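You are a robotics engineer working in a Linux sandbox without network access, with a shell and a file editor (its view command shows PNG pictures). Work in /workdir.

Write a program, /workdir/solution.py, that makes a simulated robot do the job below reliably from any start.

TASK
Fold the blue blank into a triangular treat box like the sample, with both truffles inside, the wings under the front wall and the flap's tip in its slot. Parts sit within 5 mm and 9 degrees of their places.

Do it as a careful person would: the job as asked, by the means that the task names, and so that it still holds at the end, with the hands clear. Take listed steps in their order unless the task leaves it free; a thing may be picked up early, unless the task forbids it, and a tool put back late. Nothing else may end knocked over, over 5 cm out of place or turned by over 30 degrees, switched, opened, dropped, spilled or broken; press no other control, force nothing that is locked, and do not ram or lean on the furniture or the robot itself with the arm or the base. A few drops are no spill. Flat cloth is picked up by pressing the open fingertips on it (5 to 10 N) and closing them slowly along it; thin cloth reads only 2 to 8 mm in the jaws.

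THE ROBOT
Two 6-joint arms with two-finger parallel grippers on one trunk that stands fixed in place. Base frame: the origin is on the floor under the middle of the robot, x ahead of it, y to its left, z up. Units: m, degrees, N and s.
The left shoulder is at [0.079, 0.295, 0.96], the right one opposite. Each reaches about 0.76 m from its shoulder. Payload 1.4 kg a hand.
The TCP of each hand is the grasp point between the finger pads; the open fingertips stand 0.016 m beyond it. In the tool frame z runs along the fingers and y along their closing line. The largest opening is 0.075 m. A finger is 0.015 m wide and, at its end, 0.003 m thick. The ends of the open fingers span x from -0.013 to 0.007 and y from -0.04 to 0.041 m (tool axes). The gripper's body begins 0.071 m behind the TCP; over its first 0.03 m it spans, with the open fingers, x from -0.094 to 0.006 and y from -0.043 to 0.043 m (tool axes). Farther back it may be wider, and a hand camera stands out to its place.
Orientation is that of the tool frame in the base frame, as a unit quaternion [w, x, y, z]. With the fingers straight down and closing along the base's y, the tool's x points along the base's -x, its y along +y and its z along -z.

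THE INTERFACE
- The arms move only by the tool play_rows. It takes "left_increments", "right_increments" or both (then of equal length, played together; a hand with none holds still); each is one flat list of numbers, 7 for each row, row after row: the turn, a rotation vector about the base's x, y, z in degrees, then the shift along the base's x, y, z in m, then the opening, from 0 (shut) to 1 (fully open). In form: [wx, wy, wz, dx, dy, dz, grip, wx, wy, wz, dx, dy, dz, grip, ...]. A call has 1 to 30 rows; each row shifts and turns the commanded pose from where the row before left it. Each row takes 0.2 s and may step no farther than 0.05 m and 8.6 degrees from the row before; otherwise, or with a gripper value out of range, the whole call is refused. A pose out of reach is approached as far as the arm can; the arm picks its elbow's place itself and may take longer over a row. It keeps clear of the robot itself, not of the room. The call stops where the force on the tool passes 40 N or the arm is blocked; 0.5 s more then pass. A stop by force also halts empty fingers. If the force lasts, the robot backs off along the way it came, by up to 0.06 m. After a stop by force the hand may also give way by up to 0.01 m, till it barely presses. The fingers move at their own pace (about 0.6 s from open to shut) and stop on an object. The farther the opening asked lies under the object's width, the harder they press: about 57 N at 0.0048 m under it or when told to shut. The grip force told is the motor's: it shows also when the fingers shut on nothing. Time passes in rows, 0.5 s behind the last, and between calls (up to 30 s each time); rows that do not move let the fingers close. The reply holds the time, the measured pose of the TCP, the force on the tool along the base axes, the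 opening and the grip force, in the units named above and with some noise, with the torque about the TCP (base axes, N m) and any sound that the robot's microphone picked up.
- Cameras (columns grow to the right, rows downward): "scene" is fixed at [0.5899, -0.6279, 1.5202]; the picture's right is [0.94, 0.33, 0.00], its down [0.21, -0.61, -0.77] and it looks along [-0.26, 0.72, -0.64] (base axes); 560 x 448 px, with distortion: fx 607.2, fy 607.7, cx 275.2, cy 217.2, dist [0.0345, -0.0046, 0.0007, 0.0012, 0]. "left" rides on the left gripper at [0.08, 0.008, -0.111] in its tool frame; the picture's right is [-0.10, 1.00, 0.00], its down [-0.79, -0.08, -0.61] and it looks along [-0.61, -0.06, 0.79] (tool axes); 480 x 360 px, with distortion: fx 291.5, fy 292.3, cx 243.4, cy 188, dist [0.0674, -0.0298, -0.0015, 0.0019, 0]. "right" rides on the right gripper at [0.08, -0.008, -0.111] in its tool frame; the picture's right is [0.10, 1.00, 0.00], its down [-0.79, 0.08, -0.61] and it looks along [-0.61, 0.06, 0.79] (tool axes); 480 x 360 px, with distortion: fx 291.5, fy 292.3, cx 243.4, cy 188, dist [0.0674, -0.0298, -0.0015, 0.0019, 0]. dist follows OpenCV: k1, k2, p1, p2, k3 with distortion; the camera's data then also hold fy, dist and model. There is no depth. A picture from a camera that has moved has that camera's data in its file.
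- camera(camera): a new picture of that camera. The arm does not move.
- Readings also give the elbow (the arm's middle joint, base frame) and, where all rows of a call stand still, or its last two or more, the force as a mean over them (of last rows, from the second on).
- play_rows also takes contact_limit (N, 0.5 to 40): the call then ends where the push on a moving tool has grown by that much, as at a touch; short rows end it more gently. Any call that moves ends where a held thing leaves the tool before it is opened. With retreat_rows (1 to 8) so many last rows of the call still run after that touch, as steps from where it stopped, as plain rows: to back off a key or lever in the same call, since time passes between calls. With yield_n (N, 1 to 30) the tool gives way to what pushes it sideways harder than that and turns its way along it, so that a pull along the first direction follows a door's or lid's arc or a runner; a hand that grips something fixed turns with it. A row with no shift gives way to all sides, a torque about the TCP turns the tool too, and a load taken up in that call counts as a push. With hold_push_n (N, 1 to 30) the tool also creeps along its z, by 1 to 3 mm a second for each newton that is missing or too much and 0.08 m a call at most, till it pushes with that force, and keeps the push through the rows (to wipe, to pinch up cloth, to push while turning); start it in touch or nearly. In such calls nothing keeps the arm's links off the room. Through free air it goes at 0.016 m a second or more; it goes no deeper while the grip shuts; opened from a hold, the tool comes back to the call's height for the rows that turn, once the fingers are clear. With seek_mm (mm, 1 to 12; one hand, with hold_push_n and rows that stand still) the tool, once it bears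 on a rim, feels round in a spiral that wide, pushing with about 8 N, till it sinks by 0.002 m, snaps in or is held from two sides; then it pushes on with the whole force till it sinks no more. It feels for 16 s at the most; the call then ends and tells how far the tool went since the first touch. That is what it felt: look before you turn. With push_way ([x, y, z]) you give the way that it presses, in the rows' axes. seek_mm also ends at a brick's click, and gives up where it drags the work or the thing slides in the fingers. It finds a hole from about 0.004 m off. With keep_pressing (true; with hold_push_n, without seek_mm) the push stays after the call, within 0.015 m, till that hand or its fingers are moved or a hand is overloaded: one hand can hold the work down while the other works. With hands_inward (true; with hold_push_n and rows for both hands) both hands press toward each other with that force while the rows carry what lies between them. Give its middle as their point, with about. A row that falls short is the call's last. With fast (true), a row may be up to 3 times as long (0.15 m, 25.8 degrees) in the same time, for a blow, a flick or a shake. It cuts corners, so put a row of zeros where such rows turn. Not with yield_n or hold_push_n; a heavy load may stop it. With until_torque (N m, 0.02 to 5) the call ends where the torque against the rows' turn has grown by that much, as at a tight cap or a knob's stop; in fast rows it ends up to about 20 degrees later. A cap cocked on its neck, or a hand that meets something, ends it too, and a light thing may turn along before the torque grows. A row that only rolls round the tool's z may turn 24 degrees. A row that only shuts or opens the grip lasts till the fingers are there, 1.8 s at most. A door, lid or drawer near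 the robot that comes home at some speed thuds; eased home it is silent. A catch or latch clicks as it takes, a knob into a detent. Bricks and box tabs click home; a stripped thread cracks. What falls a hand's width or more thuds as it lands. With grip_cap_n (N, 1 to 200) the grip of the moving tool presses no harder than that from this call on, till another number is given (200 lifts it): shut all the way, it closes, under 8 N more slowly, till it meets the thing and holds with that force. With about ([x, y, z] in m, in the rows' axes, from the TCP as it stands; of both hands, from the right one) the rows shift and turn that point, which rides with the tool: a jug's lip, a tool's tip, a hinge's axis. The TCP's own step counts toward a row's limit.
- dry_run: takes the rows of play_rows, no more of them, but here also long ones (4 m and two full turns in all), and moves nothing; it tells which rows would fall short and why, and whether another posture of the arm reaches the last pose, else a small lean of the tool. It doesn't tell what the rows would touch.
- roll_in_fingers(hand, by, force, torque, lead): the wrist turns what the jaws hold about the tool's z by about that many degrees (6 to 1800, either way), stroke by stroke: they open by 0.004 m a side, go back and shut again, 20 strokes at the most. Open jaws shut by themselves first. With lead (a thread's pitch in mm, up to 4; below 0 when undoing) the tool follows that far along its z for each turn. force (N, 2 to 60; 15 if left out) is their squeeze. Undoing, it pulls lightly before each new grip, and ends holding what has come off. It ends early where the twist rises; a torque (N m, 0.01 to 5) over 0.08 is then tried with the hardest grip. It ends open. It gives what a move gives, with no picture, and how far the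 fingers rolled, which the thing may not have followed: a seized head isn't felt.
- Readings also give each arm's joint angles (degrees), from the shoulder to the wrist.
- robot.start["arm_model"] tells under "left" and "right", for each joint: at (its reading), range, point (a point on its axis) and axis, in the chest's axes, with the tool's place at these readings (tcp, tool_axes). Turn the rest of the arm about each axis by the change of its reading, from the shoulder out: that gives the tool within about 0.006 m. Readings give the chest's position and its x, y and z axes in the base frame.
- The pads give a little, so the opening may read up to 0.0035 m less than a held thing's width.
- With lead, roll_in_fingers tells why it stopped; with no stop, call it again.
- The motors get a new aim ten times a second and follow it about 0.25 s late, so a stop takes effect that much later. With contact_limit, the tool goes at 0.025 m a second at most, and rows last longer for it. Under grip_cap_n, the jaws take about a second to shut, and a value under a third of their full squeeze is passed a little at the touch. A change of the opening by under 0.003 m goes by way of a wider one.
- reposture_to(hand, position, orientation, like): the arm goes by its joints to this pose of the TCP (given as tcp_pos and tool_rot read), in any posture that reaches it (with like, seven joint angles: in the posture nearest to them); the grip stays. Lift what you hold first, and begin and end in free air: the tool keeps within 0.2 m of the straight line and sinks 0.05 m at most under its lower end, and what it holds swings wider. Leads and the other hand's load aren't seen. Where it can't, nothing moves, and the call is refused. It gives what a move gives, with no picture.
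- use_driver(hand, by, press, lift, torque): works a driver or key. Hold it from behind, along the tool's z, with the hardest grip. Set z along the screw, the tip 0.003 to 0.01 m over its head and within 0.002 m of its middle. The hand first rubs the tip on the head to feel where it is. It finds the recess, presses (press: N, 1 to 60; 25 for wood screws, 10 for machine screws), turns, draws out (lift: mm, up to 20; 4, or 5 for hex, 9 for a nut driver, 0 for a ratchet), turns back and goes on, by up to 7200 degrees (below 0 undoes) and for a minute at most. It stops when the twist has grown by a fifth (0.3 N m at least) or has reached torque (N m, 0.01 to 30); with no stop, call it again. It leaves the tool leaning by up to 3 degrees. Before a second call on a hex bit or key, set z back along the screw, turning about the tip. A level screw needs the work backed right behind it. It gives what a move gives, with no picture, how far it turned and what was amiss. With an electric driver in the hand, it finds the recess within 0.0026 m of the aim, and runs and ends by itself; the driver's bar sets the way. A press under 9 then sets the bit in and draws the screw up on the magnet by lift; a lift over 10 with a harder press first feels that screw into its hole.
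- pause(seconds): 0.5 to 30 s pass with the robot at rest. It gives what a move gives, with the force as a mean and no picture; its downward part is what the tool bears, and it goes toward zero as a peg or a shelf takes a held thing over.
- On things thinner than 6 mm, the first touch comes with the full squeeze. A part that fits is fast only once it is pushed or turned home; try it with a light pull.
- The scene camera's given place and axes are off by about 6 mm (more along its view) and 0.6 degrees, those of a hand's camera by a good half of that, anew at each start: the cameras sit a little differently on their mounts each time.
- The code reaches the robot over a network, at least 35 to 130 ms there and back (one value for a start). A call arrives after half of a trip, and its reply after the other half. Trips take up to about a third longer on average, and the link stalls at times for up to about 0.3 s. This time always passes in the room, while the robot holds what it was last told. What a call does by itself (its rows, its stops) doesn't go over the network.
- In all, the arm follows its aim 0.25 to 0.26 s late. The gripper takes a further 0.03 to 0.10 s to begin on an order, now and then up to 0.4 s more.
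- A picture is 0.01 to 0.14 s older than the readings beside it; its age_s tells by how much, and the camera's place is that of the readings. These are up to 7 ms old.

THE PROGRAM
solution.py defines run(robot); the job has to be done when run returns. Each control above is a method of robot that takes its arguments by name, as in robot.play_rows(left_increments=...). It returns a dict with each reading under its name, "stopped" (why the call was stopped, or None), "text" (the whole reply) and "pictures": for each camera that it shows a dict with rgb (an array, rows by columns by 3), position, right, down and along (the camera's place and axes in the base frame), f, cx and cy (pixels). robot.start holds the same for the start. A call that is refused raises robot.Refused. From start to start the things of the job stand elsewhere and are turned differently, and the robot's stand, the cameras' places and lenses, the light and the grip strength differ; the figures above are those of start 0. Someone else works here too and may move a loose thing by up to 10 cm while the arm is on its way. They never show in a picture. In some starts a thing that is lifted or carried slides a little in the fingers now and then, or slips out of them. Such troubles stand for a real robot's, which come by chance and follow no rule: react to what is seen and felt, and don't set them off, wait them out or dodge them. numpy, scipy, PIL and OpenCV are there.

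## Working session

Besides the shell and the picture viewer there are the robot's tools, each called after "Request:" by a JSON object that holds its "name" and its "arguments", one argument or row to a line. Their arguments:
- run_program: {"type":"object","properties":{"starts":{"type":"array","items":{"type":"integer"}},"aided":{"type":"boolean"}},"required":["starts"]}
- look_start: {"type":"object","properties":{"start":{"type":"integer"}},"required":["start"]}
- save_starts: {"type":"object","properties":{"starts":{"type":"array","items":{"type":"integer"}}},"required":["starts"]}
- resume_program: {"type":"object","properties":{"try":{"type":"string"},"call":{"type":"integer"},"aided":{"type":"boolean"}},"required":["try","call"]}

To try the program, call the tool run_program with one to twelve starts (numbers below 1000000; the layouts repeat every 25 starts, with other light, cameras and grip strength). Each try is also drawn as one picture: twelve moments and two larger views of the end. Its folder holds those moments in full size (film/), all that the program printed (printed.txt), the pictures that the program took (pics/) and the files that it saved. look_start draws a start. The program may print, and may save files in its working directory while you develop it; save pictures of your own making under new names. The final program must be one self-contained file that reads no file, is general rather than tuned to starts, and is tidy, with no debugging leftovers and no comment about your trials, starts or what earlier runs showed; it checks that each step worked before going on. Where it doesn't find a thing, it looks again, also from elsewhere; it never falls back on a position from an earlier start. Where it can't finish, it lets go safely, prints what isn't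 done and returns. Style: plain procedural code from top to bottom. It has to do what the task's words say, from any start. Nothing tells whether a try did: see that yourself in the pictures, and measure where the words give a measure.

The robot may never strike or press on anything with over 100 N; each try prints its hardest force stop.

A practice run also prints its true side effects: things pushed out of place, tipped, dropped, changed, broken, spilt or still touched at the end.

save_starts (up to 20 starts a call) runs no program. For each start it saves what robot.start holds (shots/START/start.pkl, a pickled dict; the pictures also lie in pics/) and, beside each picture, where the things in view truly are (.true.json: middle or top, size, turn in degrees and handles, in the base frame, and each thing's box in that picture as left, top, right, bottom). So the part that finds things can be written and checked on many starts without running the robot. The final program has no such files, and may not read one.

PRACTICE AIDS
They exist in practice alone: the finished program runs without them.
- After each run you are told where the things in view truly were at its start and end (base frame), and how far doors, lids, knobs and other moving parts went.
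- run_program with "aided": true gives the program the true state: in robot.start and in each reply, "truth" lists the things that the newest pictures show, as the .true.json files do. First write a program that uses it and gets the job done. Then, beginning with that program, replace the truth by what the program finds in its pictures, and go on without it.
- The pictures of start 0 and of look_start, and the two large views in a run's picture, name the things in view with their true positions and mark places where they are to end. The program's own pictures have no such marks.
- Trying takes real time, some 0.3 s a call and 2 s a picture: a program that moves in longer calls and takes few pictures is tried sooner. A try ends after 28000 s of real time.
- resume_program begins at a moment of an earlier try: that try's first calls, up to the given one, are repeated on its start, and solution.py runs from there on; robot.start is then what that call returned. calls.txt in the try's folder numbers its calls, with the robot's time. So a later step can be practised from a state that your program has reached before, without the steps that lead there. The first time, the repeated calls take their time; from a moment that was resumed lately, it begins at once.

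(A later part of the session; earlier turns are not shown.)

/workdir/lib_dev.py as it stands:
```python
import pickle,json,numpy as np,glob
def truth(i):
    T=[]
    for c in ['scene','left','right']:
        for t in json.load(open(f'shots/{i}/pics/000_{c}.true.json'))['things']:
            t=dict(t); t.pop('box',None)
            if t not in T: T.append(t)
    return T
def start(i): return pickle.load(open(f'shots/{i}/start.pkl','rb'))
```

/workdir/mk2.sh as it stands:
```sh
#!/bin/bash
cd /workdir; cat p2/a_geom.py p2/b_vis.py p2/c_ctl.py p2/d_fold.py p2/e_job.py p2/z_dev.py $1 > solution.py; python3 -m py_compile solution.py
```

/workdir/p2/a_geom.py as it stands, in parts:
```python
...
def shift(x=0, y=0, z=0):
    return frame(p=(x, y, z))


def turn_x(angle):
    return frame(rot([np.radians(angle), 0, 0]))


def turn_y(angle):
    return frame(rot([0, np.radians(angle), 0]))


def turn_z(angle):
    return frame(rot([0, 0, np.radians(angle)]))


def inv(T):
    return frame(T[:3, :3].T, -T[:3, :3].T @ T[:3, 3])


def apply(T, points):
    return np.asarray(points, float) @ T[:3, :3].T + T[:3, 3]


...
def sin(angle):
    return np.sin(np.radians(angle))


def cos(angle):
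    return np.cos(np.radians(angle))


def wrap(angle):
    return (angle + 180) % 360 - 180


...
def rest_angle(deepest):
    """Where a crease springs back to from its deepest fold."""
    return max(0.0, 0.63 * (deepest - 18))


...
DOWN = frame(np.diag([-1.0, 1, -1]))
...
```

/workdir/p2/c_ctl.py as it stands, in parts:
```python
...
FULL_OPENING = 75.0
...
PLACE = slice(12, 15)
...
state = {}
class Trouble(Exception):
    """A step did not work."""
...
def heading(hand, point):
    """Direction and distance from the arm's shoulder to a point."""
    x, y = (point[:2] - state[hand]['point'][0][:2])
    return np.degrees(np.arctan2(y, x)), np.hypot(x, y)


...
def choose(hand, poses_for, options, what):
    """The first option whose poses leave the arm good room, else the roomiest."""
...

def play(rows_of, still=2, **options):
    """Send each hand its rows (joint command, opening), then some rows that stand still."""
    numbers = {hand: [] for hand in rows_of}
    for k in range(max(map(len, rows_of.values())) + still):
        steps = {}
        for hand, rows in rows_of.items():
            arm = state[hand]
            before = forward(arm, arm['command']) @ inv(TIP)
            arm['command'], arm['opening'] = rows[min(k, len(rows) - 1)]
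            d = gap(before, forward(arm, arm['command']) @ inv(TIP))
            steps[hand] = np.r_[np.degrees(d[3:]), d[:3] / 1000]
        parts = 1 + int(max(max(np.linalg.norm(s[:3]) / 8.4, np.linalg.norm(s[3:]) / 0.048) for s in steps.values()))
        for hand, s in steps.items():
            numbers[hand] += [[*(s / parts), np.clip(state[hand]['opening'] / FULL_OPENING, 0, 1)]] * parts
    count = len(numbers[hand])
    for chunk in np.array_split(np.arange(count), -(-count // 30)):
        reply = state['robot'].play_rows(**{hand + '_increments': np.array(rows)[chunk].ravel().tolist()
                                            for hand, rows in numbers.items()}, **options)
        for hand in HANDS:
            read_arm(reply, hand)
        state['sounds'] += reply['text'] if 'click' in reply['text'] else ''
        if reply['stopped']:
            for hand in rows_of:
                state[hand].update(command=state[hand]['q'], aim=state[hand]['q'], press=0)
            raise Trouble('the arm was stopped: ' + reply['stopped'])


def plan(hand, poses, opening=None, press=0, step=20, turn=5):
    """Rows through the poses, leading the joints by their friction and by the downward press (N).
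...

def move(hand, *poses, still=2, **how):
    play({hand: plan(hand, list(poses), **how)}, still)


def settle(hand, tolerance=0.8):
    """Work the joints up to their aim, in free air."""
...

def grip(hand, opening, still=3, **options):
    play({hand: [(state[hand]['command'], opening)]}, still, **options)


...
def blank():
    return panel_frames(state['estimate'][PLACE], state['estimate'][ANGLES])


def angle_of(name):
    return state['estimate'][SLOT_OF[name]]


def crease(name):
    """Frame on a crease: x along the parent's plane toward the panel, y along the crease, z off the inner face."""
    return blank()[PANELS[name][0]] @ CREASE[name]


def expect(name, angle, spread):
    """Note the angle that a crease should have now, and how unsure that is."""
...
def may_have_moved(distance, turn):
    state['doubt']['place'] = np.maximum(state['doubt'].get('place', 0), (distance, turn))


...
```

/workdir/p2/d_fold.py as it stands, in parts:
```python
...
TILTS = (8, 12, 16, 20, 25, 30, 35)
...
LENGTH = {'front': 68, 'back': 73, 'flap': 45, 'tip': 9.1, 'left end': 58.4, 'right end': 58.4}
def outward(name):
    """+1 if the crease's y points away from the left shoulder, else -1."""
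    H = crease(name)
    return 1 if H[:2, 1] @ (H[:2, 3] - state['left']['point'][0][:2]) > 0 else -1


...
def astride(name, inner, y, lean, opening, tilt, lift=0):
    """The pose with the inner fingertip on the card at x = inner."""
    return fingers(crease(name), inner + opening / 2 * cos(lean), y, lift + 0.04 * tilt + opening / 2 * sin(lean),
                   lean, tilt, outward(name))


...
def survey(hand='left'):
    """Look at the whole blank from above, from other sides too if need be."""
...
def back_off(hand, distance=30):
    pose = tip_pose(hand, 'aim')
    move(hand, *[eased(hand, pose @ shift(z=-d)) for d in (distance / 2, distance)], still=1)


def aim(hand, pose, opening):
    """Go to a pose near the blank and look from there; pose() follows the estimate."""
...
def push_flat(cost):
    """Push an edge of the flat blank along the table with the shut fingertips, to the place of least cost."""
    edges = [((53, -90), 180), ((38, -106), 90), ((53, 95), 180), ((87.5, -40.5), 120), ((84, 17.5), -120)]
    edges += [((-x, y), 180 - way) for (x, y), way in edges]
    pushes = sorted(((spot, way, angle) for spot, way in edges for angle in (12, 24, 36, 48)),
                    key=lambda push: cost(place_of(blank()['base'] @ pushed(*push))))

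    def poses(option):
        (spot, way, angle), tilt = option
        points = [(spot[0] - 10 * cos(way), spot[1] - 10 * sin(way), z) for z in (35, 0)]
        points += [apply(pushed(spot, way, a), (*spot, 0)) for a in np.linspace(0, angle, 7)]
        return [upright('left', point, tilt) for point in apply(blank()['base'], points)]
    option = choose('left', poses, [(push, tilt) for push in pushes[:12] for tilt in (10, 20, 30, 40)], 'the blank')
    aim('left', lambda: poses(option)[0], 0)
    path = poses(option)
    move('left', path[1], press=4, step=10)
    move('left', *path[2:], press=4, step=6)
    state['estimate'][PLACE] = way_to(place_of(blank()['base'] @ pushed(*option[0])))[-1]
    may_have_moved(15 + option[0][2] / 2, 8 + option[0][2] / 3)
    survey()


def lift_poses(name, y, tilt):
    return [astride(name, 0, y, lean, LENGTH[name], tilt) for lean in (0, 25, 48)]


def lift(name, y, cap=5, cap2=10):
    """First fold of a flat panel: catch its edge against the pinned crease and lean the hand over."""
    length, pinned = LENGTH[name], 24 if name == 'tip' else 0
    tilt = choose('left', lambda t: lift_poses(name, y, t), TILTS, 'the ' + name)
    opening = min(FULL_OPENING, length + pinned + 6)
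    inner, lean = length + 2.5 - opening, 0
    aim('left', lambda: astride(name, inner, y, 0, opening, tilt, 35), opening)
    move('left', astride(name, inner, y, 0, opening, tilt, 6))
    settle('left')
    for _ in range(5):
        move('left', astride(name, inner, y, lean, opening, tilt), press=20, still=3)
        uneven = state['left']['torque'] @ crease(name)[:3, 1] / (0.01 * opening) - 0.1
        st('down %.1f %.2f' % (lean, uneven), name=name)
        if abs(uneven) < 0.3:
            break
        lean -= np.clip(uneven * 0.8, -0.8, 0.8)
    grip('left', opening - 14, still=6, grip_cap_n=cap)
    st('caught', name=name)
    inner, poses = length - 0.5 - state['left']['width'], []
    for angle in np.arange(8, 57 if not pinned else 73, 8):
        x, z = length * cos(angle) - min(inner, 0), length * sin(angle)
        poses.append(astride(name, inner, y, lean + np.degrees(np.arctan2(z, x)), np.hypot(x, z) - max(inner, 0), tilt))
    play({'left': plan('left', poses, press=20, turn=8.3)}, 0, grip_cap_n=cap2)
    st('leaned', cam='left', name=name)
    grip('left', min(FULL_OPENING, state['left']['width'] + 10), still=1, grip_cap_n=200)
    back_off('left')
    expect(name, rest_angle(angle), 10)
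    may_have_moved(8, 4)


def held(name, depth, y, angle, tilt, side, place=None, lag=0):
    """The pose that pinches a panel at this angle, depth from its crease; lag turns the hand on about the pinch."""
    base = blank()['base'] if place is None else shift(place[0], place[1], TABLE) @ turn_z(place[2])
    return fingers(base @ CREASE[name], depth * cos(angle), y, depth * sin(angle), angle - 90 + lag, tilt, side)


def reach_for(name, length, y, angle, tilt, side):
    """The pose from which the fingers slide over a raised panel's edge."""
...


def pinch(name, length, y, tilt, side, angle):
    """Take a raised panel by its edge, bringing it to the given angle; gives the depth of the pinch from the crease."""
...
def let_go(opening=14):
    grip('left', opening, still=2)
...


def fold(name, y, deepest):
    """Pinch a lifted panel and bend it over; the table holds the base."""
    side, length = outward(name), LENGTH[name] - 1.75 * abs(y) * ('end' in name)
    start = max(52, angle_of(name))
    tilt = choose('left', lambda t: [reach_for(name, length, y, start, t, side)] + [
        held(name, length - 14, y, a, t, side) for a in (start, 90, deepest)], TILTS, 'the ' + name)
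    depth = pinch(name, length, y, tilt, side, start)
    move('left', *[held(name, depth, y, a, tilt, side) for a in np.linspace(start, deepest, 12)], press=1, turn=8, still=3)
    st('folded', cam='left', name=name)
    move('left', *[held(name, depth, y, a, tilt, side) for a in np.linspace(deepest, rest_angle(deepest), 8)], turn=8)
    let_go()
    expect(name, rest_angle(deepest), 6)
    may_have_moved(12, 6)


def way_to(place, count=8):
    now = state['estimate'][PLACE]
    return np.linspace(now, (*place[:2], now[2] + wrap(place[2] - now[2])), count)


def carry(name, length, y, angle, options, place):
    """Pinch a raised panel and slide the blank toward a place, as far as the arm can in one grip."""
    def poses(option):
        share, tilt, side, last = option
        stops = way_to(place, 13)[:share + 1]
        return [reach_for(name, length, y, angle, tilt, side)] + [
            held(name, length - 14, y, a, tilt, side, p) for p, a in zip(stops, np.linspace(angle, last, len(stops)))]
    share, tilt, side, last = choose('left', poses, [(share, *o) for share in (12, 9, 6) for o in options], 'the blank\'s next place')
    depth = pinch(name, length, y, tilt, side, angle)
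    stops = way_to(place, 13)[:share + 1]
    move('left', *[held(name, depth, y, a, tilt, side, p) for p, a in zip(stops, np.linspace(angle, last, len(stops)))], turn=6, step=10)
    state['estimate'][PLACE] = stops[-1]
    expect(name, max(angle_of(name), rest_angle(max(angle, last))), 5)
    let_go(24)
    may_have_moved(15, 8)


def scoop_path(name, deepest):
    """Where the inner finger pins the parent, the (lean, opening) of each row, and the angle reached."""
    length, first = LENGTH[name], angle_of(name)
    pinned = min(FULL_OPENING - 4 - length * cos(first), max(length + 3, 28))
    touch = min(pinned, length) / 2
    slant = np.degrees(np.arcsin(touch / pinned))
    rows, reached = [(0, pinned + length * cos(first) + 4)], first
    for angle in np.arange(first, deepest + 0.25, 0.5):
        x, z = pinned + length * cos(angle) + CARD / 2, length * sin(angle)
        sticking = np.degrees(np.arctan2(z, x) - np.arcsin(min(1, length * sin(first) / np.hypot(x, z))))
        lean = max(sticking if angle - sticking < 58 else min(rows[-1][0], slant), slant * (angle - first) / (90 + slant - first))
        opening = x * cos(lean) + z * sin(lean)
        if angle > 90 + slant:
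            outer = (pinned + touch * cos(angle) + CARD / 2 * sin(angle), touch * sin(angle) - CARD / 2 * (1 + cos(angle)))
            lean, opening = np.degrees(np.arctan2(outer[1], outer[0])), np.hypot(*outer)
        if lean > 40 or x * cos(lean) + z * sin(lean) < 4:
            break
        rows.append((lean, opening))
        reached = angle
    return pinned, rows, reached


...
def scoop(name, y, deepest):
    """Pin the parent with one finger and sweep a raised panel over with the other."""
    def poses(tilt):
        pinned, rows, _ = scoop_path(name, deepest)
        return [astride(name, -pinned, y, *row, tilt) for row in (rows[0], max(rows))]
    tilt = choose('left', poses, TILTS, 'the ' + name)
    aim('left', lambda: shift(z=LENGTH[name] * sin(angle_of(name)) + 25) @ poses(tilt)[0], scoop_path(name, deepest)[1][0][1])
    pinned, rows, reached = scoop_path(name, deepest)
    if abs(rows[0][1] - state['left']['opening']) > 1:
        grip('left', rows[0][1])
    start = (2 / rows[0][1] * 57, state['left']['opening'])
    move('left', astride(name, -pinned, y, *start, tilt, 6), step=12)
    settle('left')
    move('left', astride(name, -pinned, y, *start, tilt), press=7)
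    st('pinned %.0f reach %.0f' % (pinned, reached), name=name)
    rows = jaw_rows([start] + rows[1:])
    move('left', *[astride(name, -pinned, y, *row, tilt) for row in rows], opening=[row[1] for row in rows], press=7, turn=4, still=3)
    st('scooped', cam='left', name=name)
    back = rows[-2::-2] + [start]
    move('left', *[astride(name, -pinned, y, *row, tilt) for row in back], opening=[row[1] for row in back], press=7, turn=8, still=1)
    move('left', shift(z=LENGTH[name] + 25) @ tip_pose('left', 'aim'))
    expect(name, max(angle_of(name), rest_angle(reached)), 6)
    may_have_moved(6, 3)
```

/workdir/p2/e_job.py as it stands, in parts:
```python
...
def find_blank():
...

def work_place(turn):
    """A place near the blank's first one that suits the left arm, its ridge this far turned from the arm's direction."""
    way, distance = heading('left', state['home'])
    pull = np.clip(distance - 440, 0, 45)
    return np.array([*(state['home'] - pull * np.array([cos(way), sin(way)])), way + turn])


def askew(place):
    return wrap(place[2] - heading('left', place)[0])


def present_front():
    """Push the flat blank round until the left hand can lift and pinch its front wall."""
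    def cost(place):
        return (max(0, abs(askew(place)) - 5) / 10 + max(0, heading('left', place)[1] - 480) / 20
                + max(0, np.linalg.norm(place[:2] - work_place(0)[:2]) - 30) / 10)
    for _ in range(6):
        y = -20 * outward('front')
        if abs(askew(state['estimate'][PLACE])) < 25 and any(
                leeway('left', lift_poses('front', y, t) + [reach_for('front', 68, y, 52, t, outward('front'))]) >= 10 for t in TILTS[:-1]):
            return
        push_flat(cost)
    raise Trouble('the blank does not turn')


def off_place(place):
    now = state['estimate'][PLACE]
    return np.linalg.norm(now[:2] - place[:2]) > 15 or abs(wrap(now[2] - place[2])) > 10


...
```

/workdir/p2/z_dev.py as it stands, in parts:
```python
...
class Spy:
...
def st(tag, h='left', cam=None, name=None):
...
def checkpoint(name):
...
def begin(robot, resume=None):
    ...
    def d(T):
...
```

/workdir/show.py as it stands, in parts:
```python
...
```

Request:
{"name": "resume_program", "arguments": {
  "try": "runs/035_start17",
  "call": 109,
  "aided": true
}}

```text
start 17: the program ran to its end; ended at 289 s after 59 calls; force stops 0; side effects: none; picture: runs/036_start17/film.png
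truly, at the start (base frame, m): blue box blank middle [0.421, 0.11, 0.751], turned 6.0 degrees; gold truffle middle [0.416, -0.143, 0.764], turned -86.0 degrees; gold truffle middle [0.423, -0.214, 0.764], turned -85.0 degrees; blue box blank left end middle [0.352, 0.104, 0.751], turned to 0.0 degrees (shut 90.0, open 0.0); blue box blank left wing middle [0.342, 0.076, 0.751], turned to 0.0 degrees (shut 90.0, open 0.0); blue box blank back middle [0.414, 0.181, 0.751], turned to 0.0 degrees (shut 120.0, open 0.0); blue box blank front middle [0.428, 0.042, 0.751], turned to 0.0 degrees (shut 120.0, open 0.0); blue box blank flap middle [0.408, 0.234, 0.751], turned to 0.0 degrees (shut 120.0, open 0.0); blue box blank right end middle [0.49, 0.118, 0.751], turned to 0.0 degrees (shut 90.0, open 0.0); blue box blank tip middle [0.405, 0.265, 0.751], turned to 0.0 degrees (shut 90.0, open 0.0); blue box blank right wing middle [0.506, 0.093, 0.751], turned to 0.0 degrees (shut 90.0, open 0.0); ruler middle [0.42, -0.58, 0.751], turned -10.0 degrees; finished sample box middle [0.474, 0.365, 0.782], turned -92.0 degrees; truffle dish middle [0.42, -0.185, 0.754], turned -85.0 degrees; base of the mint box middle [0.673, 0.093, 0.774], turned to -0.0 degrees (shut 0.0, open 19.0); right side of the mint box middle [0.677, 0.058, 0.766], turned to 0.0 degrees (shut 0.0, open 19.0)
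truly, at the end (base frame, m): blue box blank middle [0.439, 0.107, 0.751], turned -116.0 degrees; gold truffle middle [0.416, -0.143, 0.764], turned -86.0 degrees; gold truffle middle [0.423, -0.214, 0.764], turned -85.0 degrees; blue box blank right end middle [0.416, 0.059, 0.77], turned to 81.4 degrees (shut 90.0, open 0.0); blue box blank right wing middle [0.391, 0.068, 0.783], turned to -0.3 degrees (shut 90.0, open 0.0); blue box blank left end middle [0.462, 0.155, 0.77], turned to 80.3 degrees (shut 90.0, open 0.0); blue box blank left wing middle [0.439, 0.168, 0.783], turned to -0.5 degrees (shut 90.0, open 0.0); blue box blank back middle [0.503, 0.076, 0.751], turned to 0.1 degrees (shut 120.0, open 0.0); blue box blank front middle [0.379, 0.135, 0.765], turned to 24.1 degrees (shut 120.0, open 0.0); blue box blank flap middle [0.551, 0.053, 0.751], turned to 0.8 degrees (shut 120.0, open 0.0); blue box blank tip middle [0.579, 0.04, 0.752], turned to 0.7 degrees (shut 90.0, open 0.0); base of the mint box middle [0.673, 0.093, 0.774], turned to -0.0 degrees (shut 0.0, open 19.0); right side of the mint box middle [0.677, 0.058, 0.766], turned to 0.0 degrees (shut 0.0, open 19.0); front of the mint box middle [0.696, 0.071, 0.78], turned to -0.0 degrees (shut 0.0, open 19.0); right front gusset of the mint box middle [0.697, 0.045, 0.767], turned to 0.0 degrees (shut 0.0, open -90.0); right back gusset of the mint box middle [0.693, 0.048, 0.75], turned to -0.1 degrees (shut 0.0, open 90.0)
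truly, parts that move: blue box blank left end turns from 90 (shut) to 0 (open) degrees: 0 at the start, 0 to 151.7 on the way, 80.3 at the end; blue box blank left wing turns from 90 (shut) to 0 (open) degrees: 0 at the start, -0.5 to 0.5 on the way, -0.5 at the end; blue box blank back turns from 120 (shut) to 0 (open) degrees: 0 at the start, 0 to 3.8 on the way, 0.1 at the end; blue box blank front turns from 120 (shut) to 0 (open) degrees: 0 at the start, 0 to 55.5 on the way, 24.1 at the end; blue box blank flap turns from 120 (shut) to 0 (open) degrees: 0 at the start, 0 to 0.9 on the way, 0.8 at the end; blue box blank right end turns from 90 (shut) to 0 (open) degrees: 0 at the start, 0 to 154.5 on the way, 81.4 at the end; blue box blank tip turns from 90 (shut) to 0 (open) degrees: 0 at the start, 0 to 0.7 on the way, 0.7 at the end; blue box blank right wing turns from 90 (shut) to 0 (open) degrees: 0 at the start, -1.2 to 0.1 on the way, -0.3 at the end
look left 111 True 115/116 jump [-0.6  2.2  0. ] EST [ 437.2   97.5 -116.5] front=26 Rend=23 Lend=24 | TRUE [441. 101.] -116 t0 front=25 Rend=23 Lend=24
  around 117 w 19.1 f 0.1 F [ 9.9  1.3 -1.9] tip [40.1  2.7 10.4] TRUE [441. 101.] -116 t0 front=25 Rend=23 Lend=24
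  pinched 119 w 0.6 f 59.9 F [ 9.1  1.5 -1.9] tip [20.6 -2.  31.8] TRUE [441.  96.] -117 t1 front=25 Rend=23 Lend=50
  folded 121 w 0.6 f 59.7 F [-5.1  5.9  1.9] tip [-36.9  -0.5  28.1] TRUE [441.  91.] -115 t0 front=25 Rend=23 Lend=134
look left 126 True 146/146 jump [ 3.6 -1.9  0.3] EST [ 437.9  101.2 -116. ] front=26 Rend=23 Lend=71 | TRUE [442. 102.] -116 t0 front=24 Rend=23 Lend=71
look left 128 True 102/106 jump [ 0.5  1.  -0.7] EST [ 437.9  100.6 -116. ] front=26 Rend=23 Lend=71 | TRUE [442. 102.] -116 t0 front=24 Rend=23 Lend=71
  around 134 w 19.9 f 0.1 F [ 4.1 -7.1 -1.8] tip [40.7  1.3 13.6] TRUE [442. 102.] -116 t0 front=24 Rend=23 Lend=71
  pinched 136 w 0.4 f 60.3 F [ 4.1 -8.9 -1.6] tip [23.7  2.5 31.8] TRUE [442. 106.] -114 t0 front=24 Rend=50 Lend=71
  folded 138 w 0.4 f 60.1 F [-6.2  0.3  2. ] tip [-35.7   2.3  30.2] TRUE [445. 112.] -116 t1 front=24 Rend=133 Lend=71
look left 143 True 149/150 jump [-2.6  3.6 -0.1] EST [ 433.5  100.2 -115.9] front=26 Rend=71 Lend=71 | TRUE [437. 105.] -115 t0 front=24 Rend=71 Lend=71
CHECKPOINT ends folded 143
look left 145 True 150/151 jump [ 1.5 -0.8 -0.2] EST [ 433.7  100.5 -115.9] front=27 Rend=71 Lend=70 | TRUE [437. 105.] -115 t0 front=24 Rend=71 Lend=71
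  pinned 51 reach 159 151 w 75.0 f 0.1 F [-0.8  0.7  9.4] tip [-14.6  -0.8   0.2] 
  scooped 153 w 29.2 f 0.1 F [ 6.1 -3.   4.3] tip [-32.   -1.3   5.4] TRUE [439. 107.] -115 t0 front=24 Rend=70 Lend=152
look left 157 True 142/143 jump [-1.8  1.2  0.5] EST [ 433.5   99.2 -115.7] front=27 Rend=71 Lend=81 | TRUE [437. 104.] -115 t0 front=24 Rend=70 Lend=81
look left 159 True 157/158 jump [ 1.1 -0.7 -0.8] EST [ 433.4   99.1 -115.7] front=27 Rend=71 Lend=81 | TRUE [437. 104.] -115 t0 front=24 Rend=70 Lend=81
  pinned 52 reach 160 162 w 75.0 f 0.0 F [-0.8 -0.6  8.2] tip [-13.7  -1.5  -0.6] 
  scooped 164 w 28.6 f 0.1 F [ 3.  -1.3  4.6] tip [-32.6  -0.    5.1] TRUE [437. 103.] -115 t0 front=24 Rend=154 Lend=80
look left 168 True 144/144 jump [ 3.5 -0.2  0.5] EST [ 435.4  101.2 -116.4] front=27 Rend=82 Lend=80 | TRUE [439. 107.] -116 t0 front=24 Rend=81 Lend=80
CHECKPOINT ends scooped 168
```

```bash
cd /workdir && python show.py 036; python show.py 036 3 0.9 1 2 3 11 12 13
```

```text
runs/036_start17 0:137_left 1:139_left 2:146_left 3:148_left 4:150_left 5:156_left 6:158_left 7:165_left 8:167_left 9:169_left 10:175_left 11:177_left 12:186_left 13:191_left 14:193_left 15:198_left 16:203_left
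```

View /workdir/a.png

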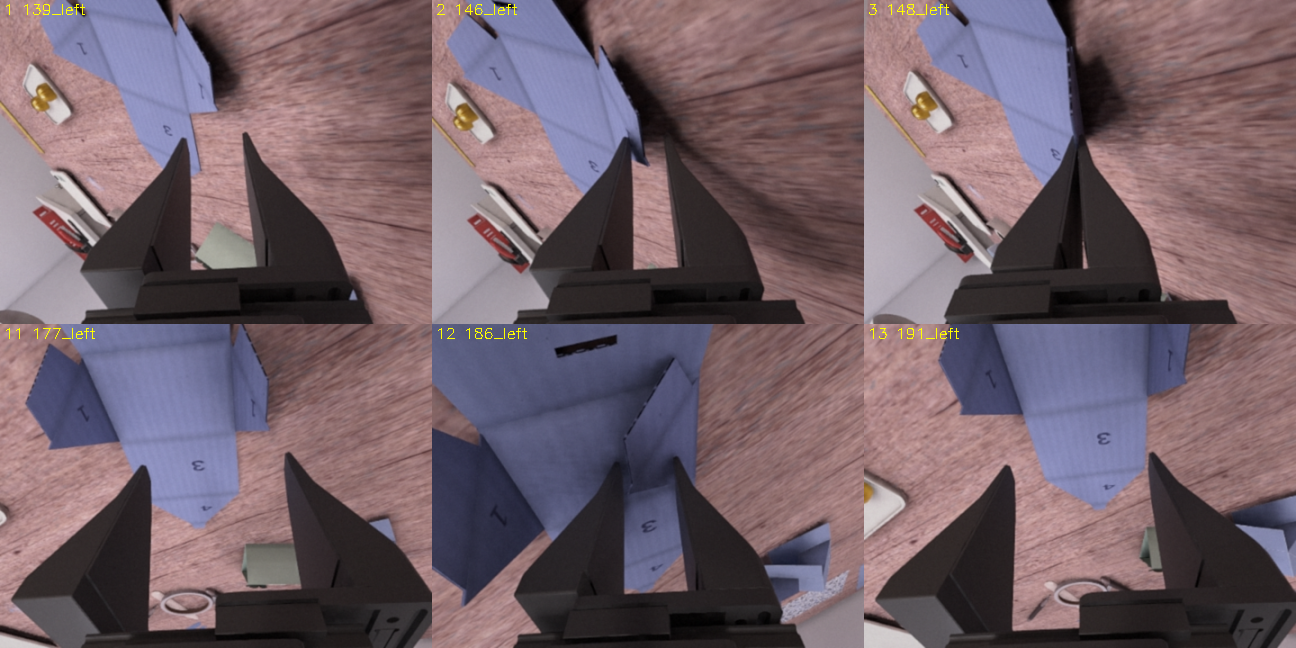

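```bash
cd /workdir
python - <<'EOF'
s=open('p2/d_fold.py').read()
a=s.index('def lift(name'); b=s.index('def held(')
s=s[:a]+'''def lift(name, y):
    """First fold of a flat panel: catch its edge against the pinned crease and lean the hand over."""
    length, pinned = LENGTH[name], 30 if name == 'tip' else 0
    tilt = choose('left', lambda t: lift_poses(name, y, t), TILTS, 'the ' + name)
    opening = min(FULL_OPENING, length + pinned + 6)
    inner, lean = length + 2.5 - opening, 0
    aim('left', lambda: astride(name, inner, y, 0, opening, tilt, 35 + 25 * (name == 'back')), opening)
    move('left', astride(name, inner, y, 0, opening, tilt, 6))
    settle('left')
    for _ in range(5):
        move('left', astride(name, inner, y, lean, opening, tilt), press=20, still=3)
        uneven = state['left']['torque'] @ crease(name)[:3, 1] / (0.01 * opening) - 0.1
        st('down %.1f %.2f' % (lean, uneven), name=name)
        if abs(uneven) < 0.3:
            break
        lean -= np.clip(uneven * opening / 90, -0.8, 0.8)
    grip('left', opening - 14, still=6, grip_cap_n=5)
    st('caught', name=name)
    inner, poses = length - 0.5 - state['left']['width'], []
    for angle in np.arange(8, 73 if pinned else 57, 8):
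        x, z = length * cos(angle) - min(inner, 0), length * sin(angle)
        poses.append(astride(name, inner, y, lean + np.degrees(np.arctan2(z, x)), np.hypot(x, z) - max(inner, 0), tilt))
    move('left', *poses, press=20, turn=8.3, still=0, cap=10)
    st('leaned', cam='left', name=name)
    grip('left', min(FULL_OPENING, state['left']['width'] + 10), still=1)
    back_off('left')
    expect(name, rest_angle(angle), 10 + pinned / 2)
    may_have_moved(8, 4)


'''+s[b:]
s=s.replace("still=6, grip_cap_n=5)","still=6, cap=5)")
a=s.index('def fold(name'); b=s.index('def way_to(')
s=s[:a]+'''def fold(name):
    """Pinch a lifted panel and bend it over; the table holds the base."""
    side, length, start = outward(name), LENGTH[name], max(52, angle_of(name))
    deepest, tilt = choose('left', lambda option: [reach_for(name, length, 0, start, option[1], side)] + [
        held(name, length - 14, 0, a, option[1], side) for a in (start, 90, option[0])],
        [(deepest, tilt) for deepest in (150, 140, 130) for tilt in TILTS], 'the ' + name)
    depth = pinch(name, length, 0, tilt, side, start)
    move('left', *[held(name, depth, 0, a, tilt, side) for a in np.linspace(start, deepest, 14)], press=1, turn=8, still=3)
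    st('folded', cam='left', name=name)
    move('left', *[held(name, depth, 0, a, tilt, side) for a in np.linspace(deepest, rest_angle(deepest), 10)], turn=8)
    let_go()
    expect(name, rest_angle(deepest), 6)
    may_have_moved(12, 6)


'''+s[b:]
a=s.index('def carry('); b=s.index('def scoop_path(')
s=s[:a]+'''def handles():
    """The raised panels that the blank can be carried by: name, length at the grip, its y, angle in the grip."""
    ends = [(name, 46, y, angle_of(name)) for name, y in (('left end', -9), ('right end', 9)) if angle_of(name) > 60]
    return ends or [('front', 68, y, 52) for y in (-20, 20)]


def carry(place):
    """Pinch a raised panel and slide the blank toward a place, as far as the arm can in one grip."""
    def poses(option):
        share, tilt, (name, length, y, angle), side = option
        return [reach_for(name, length, y, angle, tilt, side)] + [
            held(name, length - 14, y, angle, tilt, side, stop) for stop in way_to(place, 7)[:share + 1]]
    options = [(share, tilt, handle, side) for share in (6, 4, 3) for tilt in (0,) + TILTS for handle in handles() for side in (1, -1)]
    share, tilt, (name, length, y, angle), side = choose('left', poses, options, 'the blank\\'s next place')
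    depth = pinch(name, length, y, tilt, side, angle)
    stops = way_to(place, 13)[:2 * share + 1]
    move('left', *[held(name, depth, y, angle, tilt, side, stop) for stop in stops], turn=6, step=10)
    state['estimate'][PLACE] = stops[-1]
    expect(name, max(angle_of(name), rest_angle(angle)), 4)
    let_go(24 if name == 'front' else 12)
    may_have_moved(25, 8)


def on_wing(name, angle, along, side):
    """The pose that pinches a wing at this angle, the fingers pointing down its crease."""
    H = crease(name)
    up = np.sign(H[2, 1])
    return H @ turn_y(-angle) @ shift(15, up * along) @ turn_x(-90 * up) @ turn_z(90 + 90 * side) @ DOWN


def fold_wing(name, deepest):
    """Pinch a wing of a standing end and roll it inward about its crease."""
    def poses(side):
        return [on_wing(name, angle_of(name), 50, side)] + [on_wing(name, a, 8, side) for a in np.linspace(angle_of(name), deepest, 6)]
    side = choose('left', poses, (1, -1), 'the ' + name)
    aim('left', lambda: on_wing(name, angle_of(name), 55, side), 24)
    move('left', on_wing(name, angle_of(name), 30, side), on_wing(name, angle_of(name), 8, side), opening=16, step=10)
    settle('left', 1.5)
    st('around', cam='left', name=name)
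    grip('left', 0)
    st('pinched', cam='left', name=name)
    move('left', *[on_wing(name, a, 8, side) for a in np.linspace(angle_of(name), deepest, 18)], press=2, turn=8, still=3)
    st('rolled', cam='left', name=name)
    move('left', *[on_wing(name, a, 8, side) for a in np.linspace(deepest, rest_angle(deepest), 9)], turn=8)
    let_go(9)
    expect(name, rest_angle(deepest), 10)
    may_have_moved(15, 10)


'''+s[b:]
s=s.replace("touch = min(pinned, length) / 2","touch = max(6, min(pinned, length) / 2)")
s=s.replace("press=7, turn=4, still=3)","press=7, turn=4, still=3, cap=10)")
open('p2/d_fold.py','w').write(s)

s=open('p2/c_ctl.py').read()
s=s.replace("def play(rows_of, still=2, **options):","def play(rows_of, still=2, cap=200):")
s=s.replace("for hand, rows in numbers.items()}, **options)","for hand, rows in numbers.items()}, grip_cap_n=cap)")
s=s.replace("""def move(hand, *poses, still=2, **how):
    play({hand: plan(hand, list(poses), **how)}, still)""","""def move(hand, *poses, still=2, cap=200, **how):
    play({hand: plan(hand, list(poses), **how)}, still, cap)""")
s=s.replace("""def grip(hand, opening, still=3, **options):
    play({hand: [(state[hand]['command'], opening)]}, still, **options)""","""def grip(hand, opening, still=3, cap=200):
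    play({hand: [(state[hand]['command'], opening)]}, still, cap)""")
open('p2/c_ctl.py','w').write(s)

s=open('p2/e_job.py').read()
a=s.index('def off_place(')
s=s[:a]+'''def bring_to(place):
    for _ in range(4):
        now = state['estimate'][PLACE]
        if np.linalg.norm(now[:2] - place[:2]) < 25 and abs(wrap(now[2] - place[2])) < 10:
            return
        carry(place)
        survey()


'''
open('p2/e_job.py','w').write(s)
EOF
cat mock2.py
```

```text
"""kinematic dry run of solution.py on the saved layouts: python mock2.py [starts]"""
import runpy,sys,numpy as np,io,contextlib
from lib_dev import *
g=runpy.run_path('solution.py'); G=g['run'].__globals__; S=G['state']
def play(rows_of,still=2,**k):
    G['DEV']['calls']+=1
    for h,rows in rows_of.items():
        a=S[h]; a['command'],a['opening']=rows[-1]; a['q']=a['aim'].copy(); a['width']=a['opening']; a['squeeze']=9
def look(h): S['doubt']={}; S[h]['seen']=True; return True
ch=G['choose']
def choose(h,f,o,what):
    r=ch(h,f,o,what)
    if what!='a pose': print('%s:%s'%(what.replace('the ','')[:9],str(r).replace(' ','')),end=' ')
    return r
G.update(play=play,look=look,checkpoint=lambda n:None,st=lambda *a,**k:None,choose=choose)
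class R:
    Refused=RuntimeError
    def camera(s,camera): return {'pictures':s.start['pictures']}
for i in map(int,sys.argv[1:] or [17]):
    r=R(); r.start=start(i); S.clear(); G['DEV']['calls']=0; print('\n#',i,end=' ')
    try: g['run'](r); print('OK',G['DEV']['calls'],end='')
    except G['Trouble'] as e: print('TROUBLE',e,S['estimate'][12:15],[f.name+':'+f.line[:30] for f in __import__('traceback').extract_tb(e.__traceback__)[2:-1]],end='')
print()
```

```bash
cd /workdir && cat > an7.py <<'EOF'
import json,cv2,numpy as np,runpy,pickle
g=runpy.run_path('solution.py')
a,b=pickle.load(open('runs/036_start17/ck_ends scooped.pkl','rb'))
arm=a['left']
f='runs/036_start17/pics/191_left'
j=json.load(open(f+'.json')); im=cv2.imread(f+'.png')
print(j.keys())
pic=dict(f=j.get('f',j.get('fx')),fy=j['fy'],cx=j['cx'],cy=j['cy'],dist=j['dist'])
out=[]
for y in (-37.5,37.5):
    X,Z=np.meshgrid(np.arange(-60,30,0.2),np.arange(-75,10,0.2))
    px=g['project'](pic,arm['mount'],np.stack([X,np.full(X.shape,y),Z],-1)).astype(np.float32)
    r=cv2.remap(im,px[...,0],px[...,1],cv2.INTER_CUBIC)
    r=np.clip((r/255.)**0.6*290,0,255).astype(np.uint8)
    for x in range(-60,30,10): cv2.line(r,((x+60)*5,0),((x+60)*5,r.shape[0]),(0,255,255) if x==0 else (120,120,120),1)
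    for z in range(-70,10,10): cv2.line(r,(0,(z+75)*5),(r.shape[1],(z+75)*5),(0,255,255) if z==0 else (120,120,120),1)
    out.append(r)
cv2.imwrite('a.png',np.hstack(out))
EOF
python an7.py
```

```text
dict_keys(['position', 'right', 'down', 'along', 'f', 'cx', 'cy', 'fy', 'dist', 'model', 'age_s'])
```

View /workdir/a.png

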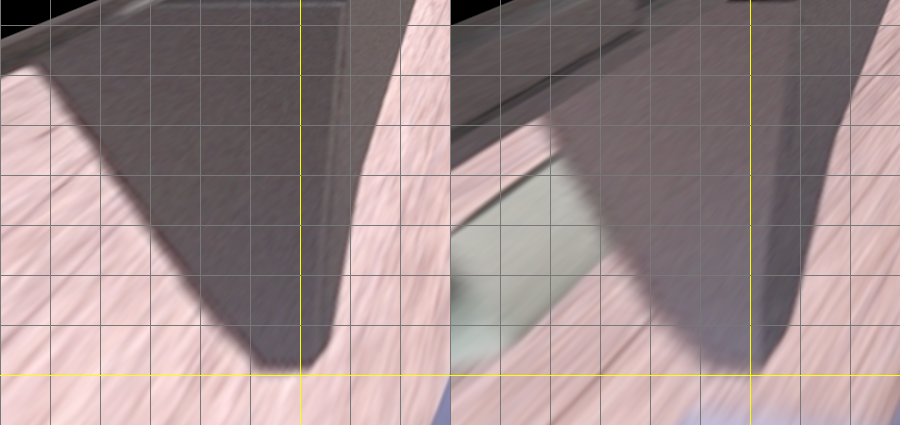

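```bash
cd /workdir
python - <<'EOF'
from lib_dev import *
import numpy as np
for i in range(25):
    t=truth(i)
    if isinstance(t,dict): t=list(t.values())
    b=[x for x in t if x['name']=='blue box blank'][0]
    c=np.array(b['centre'][:2])*1000; d=c-[60,300]; h=np.degrees(np.arctan2(d[1],d[0])); e=c-[60,-300]
    print(i,c.round(),'yaw %.0f psi %.0f rL %.0f rR %.0f'%(b['yaw'],b['yaw']-h,np.hypot(*d),np.hypot(*e)), end=' | ' if i%2==0 else '\n')
EOF
```

```text
0 [469. 188.] yaw 14 psi 29 rL 424 rR 637 | 1 [524.  85.] yaw 20 psi 45 rL 511 rR 603
2 [497. 161.] yaw -24 psi -6 rL 459 rR 635 | 3 [490.  89.] yaw 5 psi 31 rL 479 rR 580
4 [534.  86.] yaw 8 psi 32 rL 520 rR 611 | 5 [482. 144.] yaw 26 psi 46 rL 450 rR 613
6 [539.  97.] yaw -16 psi 7 rL 520 rR 622 | 7 [490.  87.] yaw 3 psi 29 rL 480 rR 579
8 [545. 135.] yaw 24 psi 43 rL 512 rR 651 | 9 [522.   7.] yaw 32 psi 64 rL 547 rR 555
10 [473. 157.] yaw 18 psi 37 rL 437 rR 616 | 11 [510. 149.] yaw 18 psi 37 rL 475 rR 636
12 [557. 214.] yaw 14 psi 24 rL 504 rR 715 | 13 [461. 222.] yaw 30 psi 41 rL 409 rR 658
14 [488. 209.] yaw 36 psi 48 rL 438 rR 665 | 15 [554. 160.] yaw 37 psi 53 rL 513 rR 675
16 [501.  81.] yaw 1 psi 27 rL 492 rR 583 | 17 [421. 110.] yaw 6 psi 34 rL 408 rR 546
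18 [523.  42.] yaw 5 psi 34 rL 530 rR 576 | 19 [496.  51.] yaw -17 psi 13 rL 502 rR 560
20 [555. 146.] yaw 6 psi 23 rL 518 rR 666 | 21 [474. 194.] yaw 12 psi 26 rL 427 rR 645
22 [480. 201.] yaw -25 psi -12 rL 432 rR 654 | 23 [483. 168.] yaw 17 psi 34 rL 443 rR 631
24 [493. 107.] yaw 4 psi 28 rL 474 rR 594 | 
```

```bash
cd /workdir && python - <<'EOF'
s=open('p2/d_fold.py').read()
a=s.index('def handles('); b=s.index('def scoop_path(')
s=s[:a]+'''def carry(place):
    """Pinch a standing end behind its wing and slide the blank toward a place, as far as the arm can in one grip."""
    def poses(option):
        share, angle, tilt, name, y, side = option
        return [reach_for(name, 46, y, angle_of(name), tilt, side)] + [
            held(name, 32, y, a, tilt, side, stop) for a, stop in zip([angle_of(name)] + [angle] * share, way_to(place, 7))]
    options = [(share, angle, tilt, name, 11 * back, side * back) for share in (6, 5, 4, 3) for angle in (90, 82, 105)
               for tilt, side in ((0, 1), (12, 1), (25, -1), (35, -1)) for name, back in (('left end', -1), ('right end', 1))]
    share, angle, tilt, name, y, side = choose('left', poses, options, 'the blank\\'s next place')
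    depth = pinch(name, 46, y, tilt, side, angle_of(name))
    stops = way_to(place, 13)[:2 * share + 1]
    move('left', *[held(name, depth, y, angle, tilt, side, stop) for stop in stops], turn=6, step=10)
    state['estimate'][PLACE] = stops[-1]
    let_go(12)
    may_have_moved(15, 8)


def on_wing(name, angle, along, turn=0):
    """The pose that pinches a wing at this angle, the fingers pointing down its crease; turn swings the blank."""
    middle, H = shift(*blank()['base'][:3, 3]), crease(name)
    up = np.sign(H[2, 1])
    return middle @ turn_z(turn) @ inv(middle) @ H @ turn_y(-angle) @ shift(13, up * along) @ turn_x(-90 * up) @ DOWN


def fold_wing(name):
    """Pinch the wing of a standing end and roll it inward; the blank swings the other way to spare the wrist."""
    def poses(option):
        deepest, turn = option
        return [on_wing(name, angle_of(name), 50)] + [
            on_wing(name, angle_of(name) + (deepest - angle_of(name)) * t, 8, turn * t) for t in np.linspace(0, 1, 18)]
    swing = 1 if name == 'right wing' else -1
    deepest, turn = choose('left', poses, [(deepest, swing * turn) for deepest in (138, 125) for turn in range(0, 76, 15)], 'the ' + name)
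    aim('left', lambda: on_wing(name, angle_of(name), 55), 24)
    path = poses((deepest, turn))[1:]
    move('left', path[0] @ shift(z=-22), path[0], opening=16, step=10)
    settle('left', 1.5)
    st('around', cam='left', name=name)
    grip('left', 0)
    st('pinched', cam='left', name=name)
    move('left', *path, press=3, turn=8, still=3)
    st('rolled', cam='left', name=name)
    move('left', *[on_wing(name, deepest + (rest_angle(deepest) - deepest) * t, 8, turn * (1 - t)) for t in np.linspace(0, 1, 9)], turn=8)
    let_go(9)
    expect(name, rest_angle(deepest), 10)
    may_have_moved(15, 10)


'''+s[b:]
s=s.replace("for spot, way in edges for angle in (12, 24, 36, 48)),","for spot, way in edges for angle in (12, 24, 36, 48)\n                     if apply(blank()['base'], (spot[0] - 10 * cos(way), spot[1] - 10 * sin(way), 0))[0] > state['home'][0] - 85),")
open('p2/d_fold.py','w').write(s)

s=open('p2/e_job.py').read()
a=s.index('def work_place('); b=s.index('def bring_to(')
s=s[:a]+'''def work_place(turn):
    """The blank's first place, its ridge this far turned from the left arm's direction."""
    return np.array([*state['home'], heading('left', state['home'])[0] + turn])


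def askew(place):
    return wrap(place[2] - heading('left', place)[0])


def present_ends():
    """Push the flat blank round until the creases of its ends point along the left arm."""
    def cost(place):
        drift = place[:2] - state['home']
        return (max(0, abs(askew(place) - 82) - 5) + max(0, np.linalg.norm(drift) - 20) / 2
                + max(0, -drift[0] - 10) + max(0, heading('left', place)[1] - 510) / 2)
    for _ in range(8):
        if cost(state['estimate'][PLACE]) < 12:
            return
        push_flat(cost)
    raise Trouble('the blank does not turn')


'''+s[b:]
open('p2/e_job.py','w').write(s)
s=open('mock2.py').read()
s=s.replace("def play(rows_of,still=2,**k)","def play(rows_of,still=2,cap=0)").replace("a['squeeze']=9","a['squeeze']=9; a['torque']=np.zeros(3); a['width']+=10*(cap==5)")
open('mock2.py','w').write(s)
EOF
cat > e12.py <<'EOF'
def run(robot):
    begin(robot)
    find_blank()
    present_ends()
    checkpoint('presented')
    for n in ('left end', 'right end'):
        lift(n, 0); survey()
    for n in ('left end', 'right end'):
        fold(n); survey()
        for _ in range(3):
            if angle_of(n) < 86:
                scoop(n, 0, 178); survey()
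    checkpoint('ends')
    for n in ('right wing', 'left wing'):
        fold_wing(n); survey()
    checkpoint('wings')
    if not hasattr(robot, 'play_rows'):
        bring_to(work_place(10))
        lift('tip', 0); scoop('tip', 0, 178); lift('flap', 0); scoop('flap', 0, 165); scoop('flap', 0, 165); lift('back', -20 * outward('back')); lift('front', -15 * outward('front'))
EOF
./mk2.sh e12.py; time python mock2.py $(seq 0 24) | sed "s/blank's n:/C/g; s/blank:/P/g; s/'//g; s/left /L/g; s/right /R/g; s/left/L/g; s/right/R/g"
```

```text
# 0 P(((-53,-90),0,48),20) P(((87.5,-40.5),120,12),20) Lend:8 Rend:8 Lend:(150,8) Lend:8 Rend:(150,12) Rend:8 Rwin:(138,30) Lwing:(138,-30) C(6,90,25,Lend,-11,1) tip:8 tip:8 flap:8 flap:8 flap:8 back:8 front:8 OK 126
# 1 P(((53,95),180,24),20) P(((-53,-90),0,12),30) Lend:16 TROUBLE a pose is out of the Larms reach [536.2  79.3  56. ] ["lift:move(L, *poses, press=20,", move:play({hand: plan(hand, list(po]
# 2 P(((-84,17.5),300,48),10) P(((38,-106),90,36),40) Lend:8 Rend:8 Lend:(150,20) Lend:8 Rend:(150,25) Rend:8 Rwin:(138,45) Lwing:(138,-15) C(6,90,25,Lend,-11,1) tip:8 tip:8 flap:8 flap:8 flap:8 back:8 front:8 OK 126
# 3 P(((-53,-90),0,48),30) P(((87.5,-40.5),120,12),30) Lend:8 Rend:8 Lend:(150,16) Lend:8 Rend:(150,25) Rend:8 Rwin:(138,45) Lwing:(138,-30) C(6,90,25,Lend,-11,1) tip:8 tip:8 flap:8 flap:8 flap:8 back:8 front:8 OK 126
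# 4 P(((53,95),180,24),20) P(((-53,-90),0,24),30) Lend:16 TROUBLE a pose is out of the Larms reach [539.1 101.3  56. ] ["lift:move(L, *poses, press=20,", move:play({hand: plan(hand, list(po]
# 5 P(((-53,-90),0,36),20) Lend:8 TROUBLE a pose is out of the Larms reach [518.6 176.7  64. ] ["lift:move(L, *poses, press=20,", move:play({hand: plan(hand, list(po]
# 6 P(((53,95),180,12),30) P(((-53,-90),0,48),30) P(((87.5,-40.5),120,24),40) Lend:8 Rend:8 Lend:(150,20) Lend:8 Rend:(150,20) Rend:8 Rwin:(138,30) Lwing:(138,-30) C(6,90,25,Lend,-11,1) tip:8 tip:8 flap:12 flap:12 flap:12 back:12 front:8 OK 130
# 7 P(((-53,-90),0,48),30) P(((87.5,-40.5),120,12),30) Lend:8 Rend:8 Lend:(150,16) Lend:8 Rend:(150,25) Rend:8 Rwin:(138,45) Lwing:(138,-30) C(6,90,25,Lend,-11,1) tip:8 tip:8 flap:8 flap:8 flap:8 back:8 front:8 OK 126
# 8 P(((53,95),180,24),10) P(((-53,-90),0,12),30) Lend:16 Rend:12 Lend:(150,25) Lend:12 Rend:(150,30) Rend:8 TROUBLE a pose is out of the Larms reach [536.4 123.6  60. ] ["scoop:move(L, shift(z=LENGTH[na", move:play({hand: plan(hand, list(po]
# 9 P(((53,95),180,12),10) P(((-53,-90),0,12),40) P(((-87.5,-40.5),60,12),30) P(((53,95),180,12),10) P(((84,17.5),-120,12),20) P(((-53,-90),0,12),40) P(((53,-90),180,12),40) P(((-53,-90),0,12),40) TROUBLE the blank does not turn [528.   13.9  56. ] []
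# 10 P(((-53,-90),0,48),20) P(((87.5,-40.5),120,12),20) P(((53,-90),180,12),20) Lend:8 Rend:8 Lend:(150,16) Lend:8 Rend:(150,16) Rend:8 Rwin:(138,45) Lwing:(138,-30) C(6,90,25,Lend,-11,1) tip:8 tip:8 flap:8 flap:8 flap:8 back:8 front:8 OK 130
# 11 P(((-53,-90),0,48),30) P(((87.5,-40.5),120,12),30) P(((53,-90),180,12),30) Lend:8 Rend:8 Lend:(150,20) Lend:8 Rend:(150,25) Rend:8 Rwin:(138,45) Lwing:(138,-30) C(6,90,25,Lend,-11,1) tip:8 tip:8 flap:8 flap:8 flap:8 back:8 front:8 OK 130
# 12 P(((53,95),180,24),20) P(((-53,-90),0,36),30) Lend:12 Rend:12 Lend:(150,25) Lend:12 Rend:(150,30) Rend:8 Rwin:(138,45) Lwing:(138,-30) C(6,90,25,Lend,-11,1) tip:8 tip:8 flap:8 flap:8 flap:8 back:12 front:8 OK 126
# 13 P(((-53,-90),0,48),10) P(((87.5,-40.5),120,12),10) P(((53,-90),180,12),10) Lend:8 Rend:8 Lend:(150,12) Lend:8 Rend:(150,16) Rend:8 Rwin:(138,45) Lwing:(138,-30) C(6,90,25,Lend,-11,1) tip:8 tip:8 flap:8 flap:8 flap:8 back:8 front:8 OK 130
# 14 P(((53,95),180,24),10) Lend:8 Rend:8 Lend:(150,20) Lend:8 Rend:(150,25) Rend:8 Rwin:(138,45) Lwing:(138,-15) C(6,90,25,Lend,-11,1) tip:8 tip:8 flap:8 flap:8 flap:8 back:8 front:8 OK 122
# 15 P(((53,95),180,24),10) Lend:12 Rend:8 Lend:(150,25) Lend:12 Rend:(150,30) Rend:8 Rwin:(138,45) Lwing:(138,-30) C(6,90,25,Lend,-11,1) tip:8 tip:8 flap:8 TROUBLE a pose is out of the Larms reach [544.  150.   -7.2] ["lift:move(L, *poses, press=20,", move:play({hand: plan(hand, list(po]
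# 16 P(((53,95),180,24),20) P(((-53,-90),0,36),30) Lend:12 Rend:8 Lend:(150,20) Lend:12 Rend:(150,25) Rend:8 TROUBLE a pose is out of the Larms reach [518.9  88.7  60. ] [survey:travel(hand, overview(hand, he, travel:rows += plan(hand, [forward(ar]
# 17 P(((-53,-90),0,48),10) P(((87.5,-40.5),120,12),10) Lend:8 Rend:8 Lend:(150,8) Lend:8 Rend:(150,8) Rend:8 Rwin:(138,30) Lwing:(138,-30) C(6,90,25,Lend,-11,1) tip:8 tip:8 flap:8 flap:8 flap:8 back:8 front:8 OK 126
# 18 P(((53,95),180,36),20) P(((-53,-90),0,24),30) P(((84,17.5),-120,12),20) P(((-87.5,-40.5),60,12),30) P(((-53,-90),0,12),30) Lend:16 TROUBLE a pose is out of the Larms reach [522.3  59.   52. ] ["lift:move(L, *poses, press=20,", move:play({hand: plan(hand, list(po]
# 19 P(((-84,17.5),300,12),10) P(((53,95),180,24),20) P(((-53,-90),0,36),30) Lend:12 Rend:12 Lend:(150,20) Lend:12 Rend:(150,30) Rend:8 TROUBLE a pose is out of the Larms reach [507.5  59.8  56. ] ["scoop:move(L, shift(z=LENGTH[na", move:play({hand: plan(hand, list(po]
# 20 P(((53,95),180,24),20) P(((-53,-90),0,36),30) Lend:16 TROUBLE a pose is out of the Larms reach [559.3 179.2  64. ] ["lift:move(L, *poses, press=20,", move:play({hand: plan(hand, list(po]
# 21 P(((-53,-90),0,48),20) P(((87.5,-40.5),120,12),20) Lend:8 Rend:8 Lend:(150,16) Lend:8 Rend:(150,20) Rend:8 Rwin:(138,45) Lwing:(138,-30) C(6,90,25,Lend,-11,1) tip:8 tip:8 flap:8 flap:8 flap:8 back:8 front:8 OK 126
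# 22 P(((-84,17.5),300,48),10) P(((38,-106),90,36),30) Lend:8 Rend:8 Lend:(150,20) Lend:8 Rend:(150,25) Rend:8 Rwin:(138,45) Lwing:(138,-15) C(6,90,25,Lend,-11,1) tip:8 tip:8 flap:8 flap:8 flap:8 back:8 front:8 OK 126
# 23 P(((-53,-90),0,48),20) P(((87.5,-40.5),120,12),20) Lend:8 Rend:8 Lend:(150,12) Lend:8 Rend:(150,12) Rend:8 Rwin:(138,30) Lwing:(138,-30) C(6,90,25,Lend,-11,1) tip:8 tip:8 flap:8 flap:8 flap:8 back:8 front:8 OK 126
# 24 P(((-53,-90),0,48),30) P(((87.5,-40.5),120,12),30) Lend:8 Rend:8 Lend:(150,16) Lend:8 Rend:(150,20) Rend:8 Rwin:(138,45) Lwing:(138,-30) C(6,90,25,Lend,-11,1) tip:8 tip:8 flap:8 flap:8 flap:8 back:8 front:8 OK 126
real	0m43.710s
user	0m43.345s
sys	0m0.212s
```

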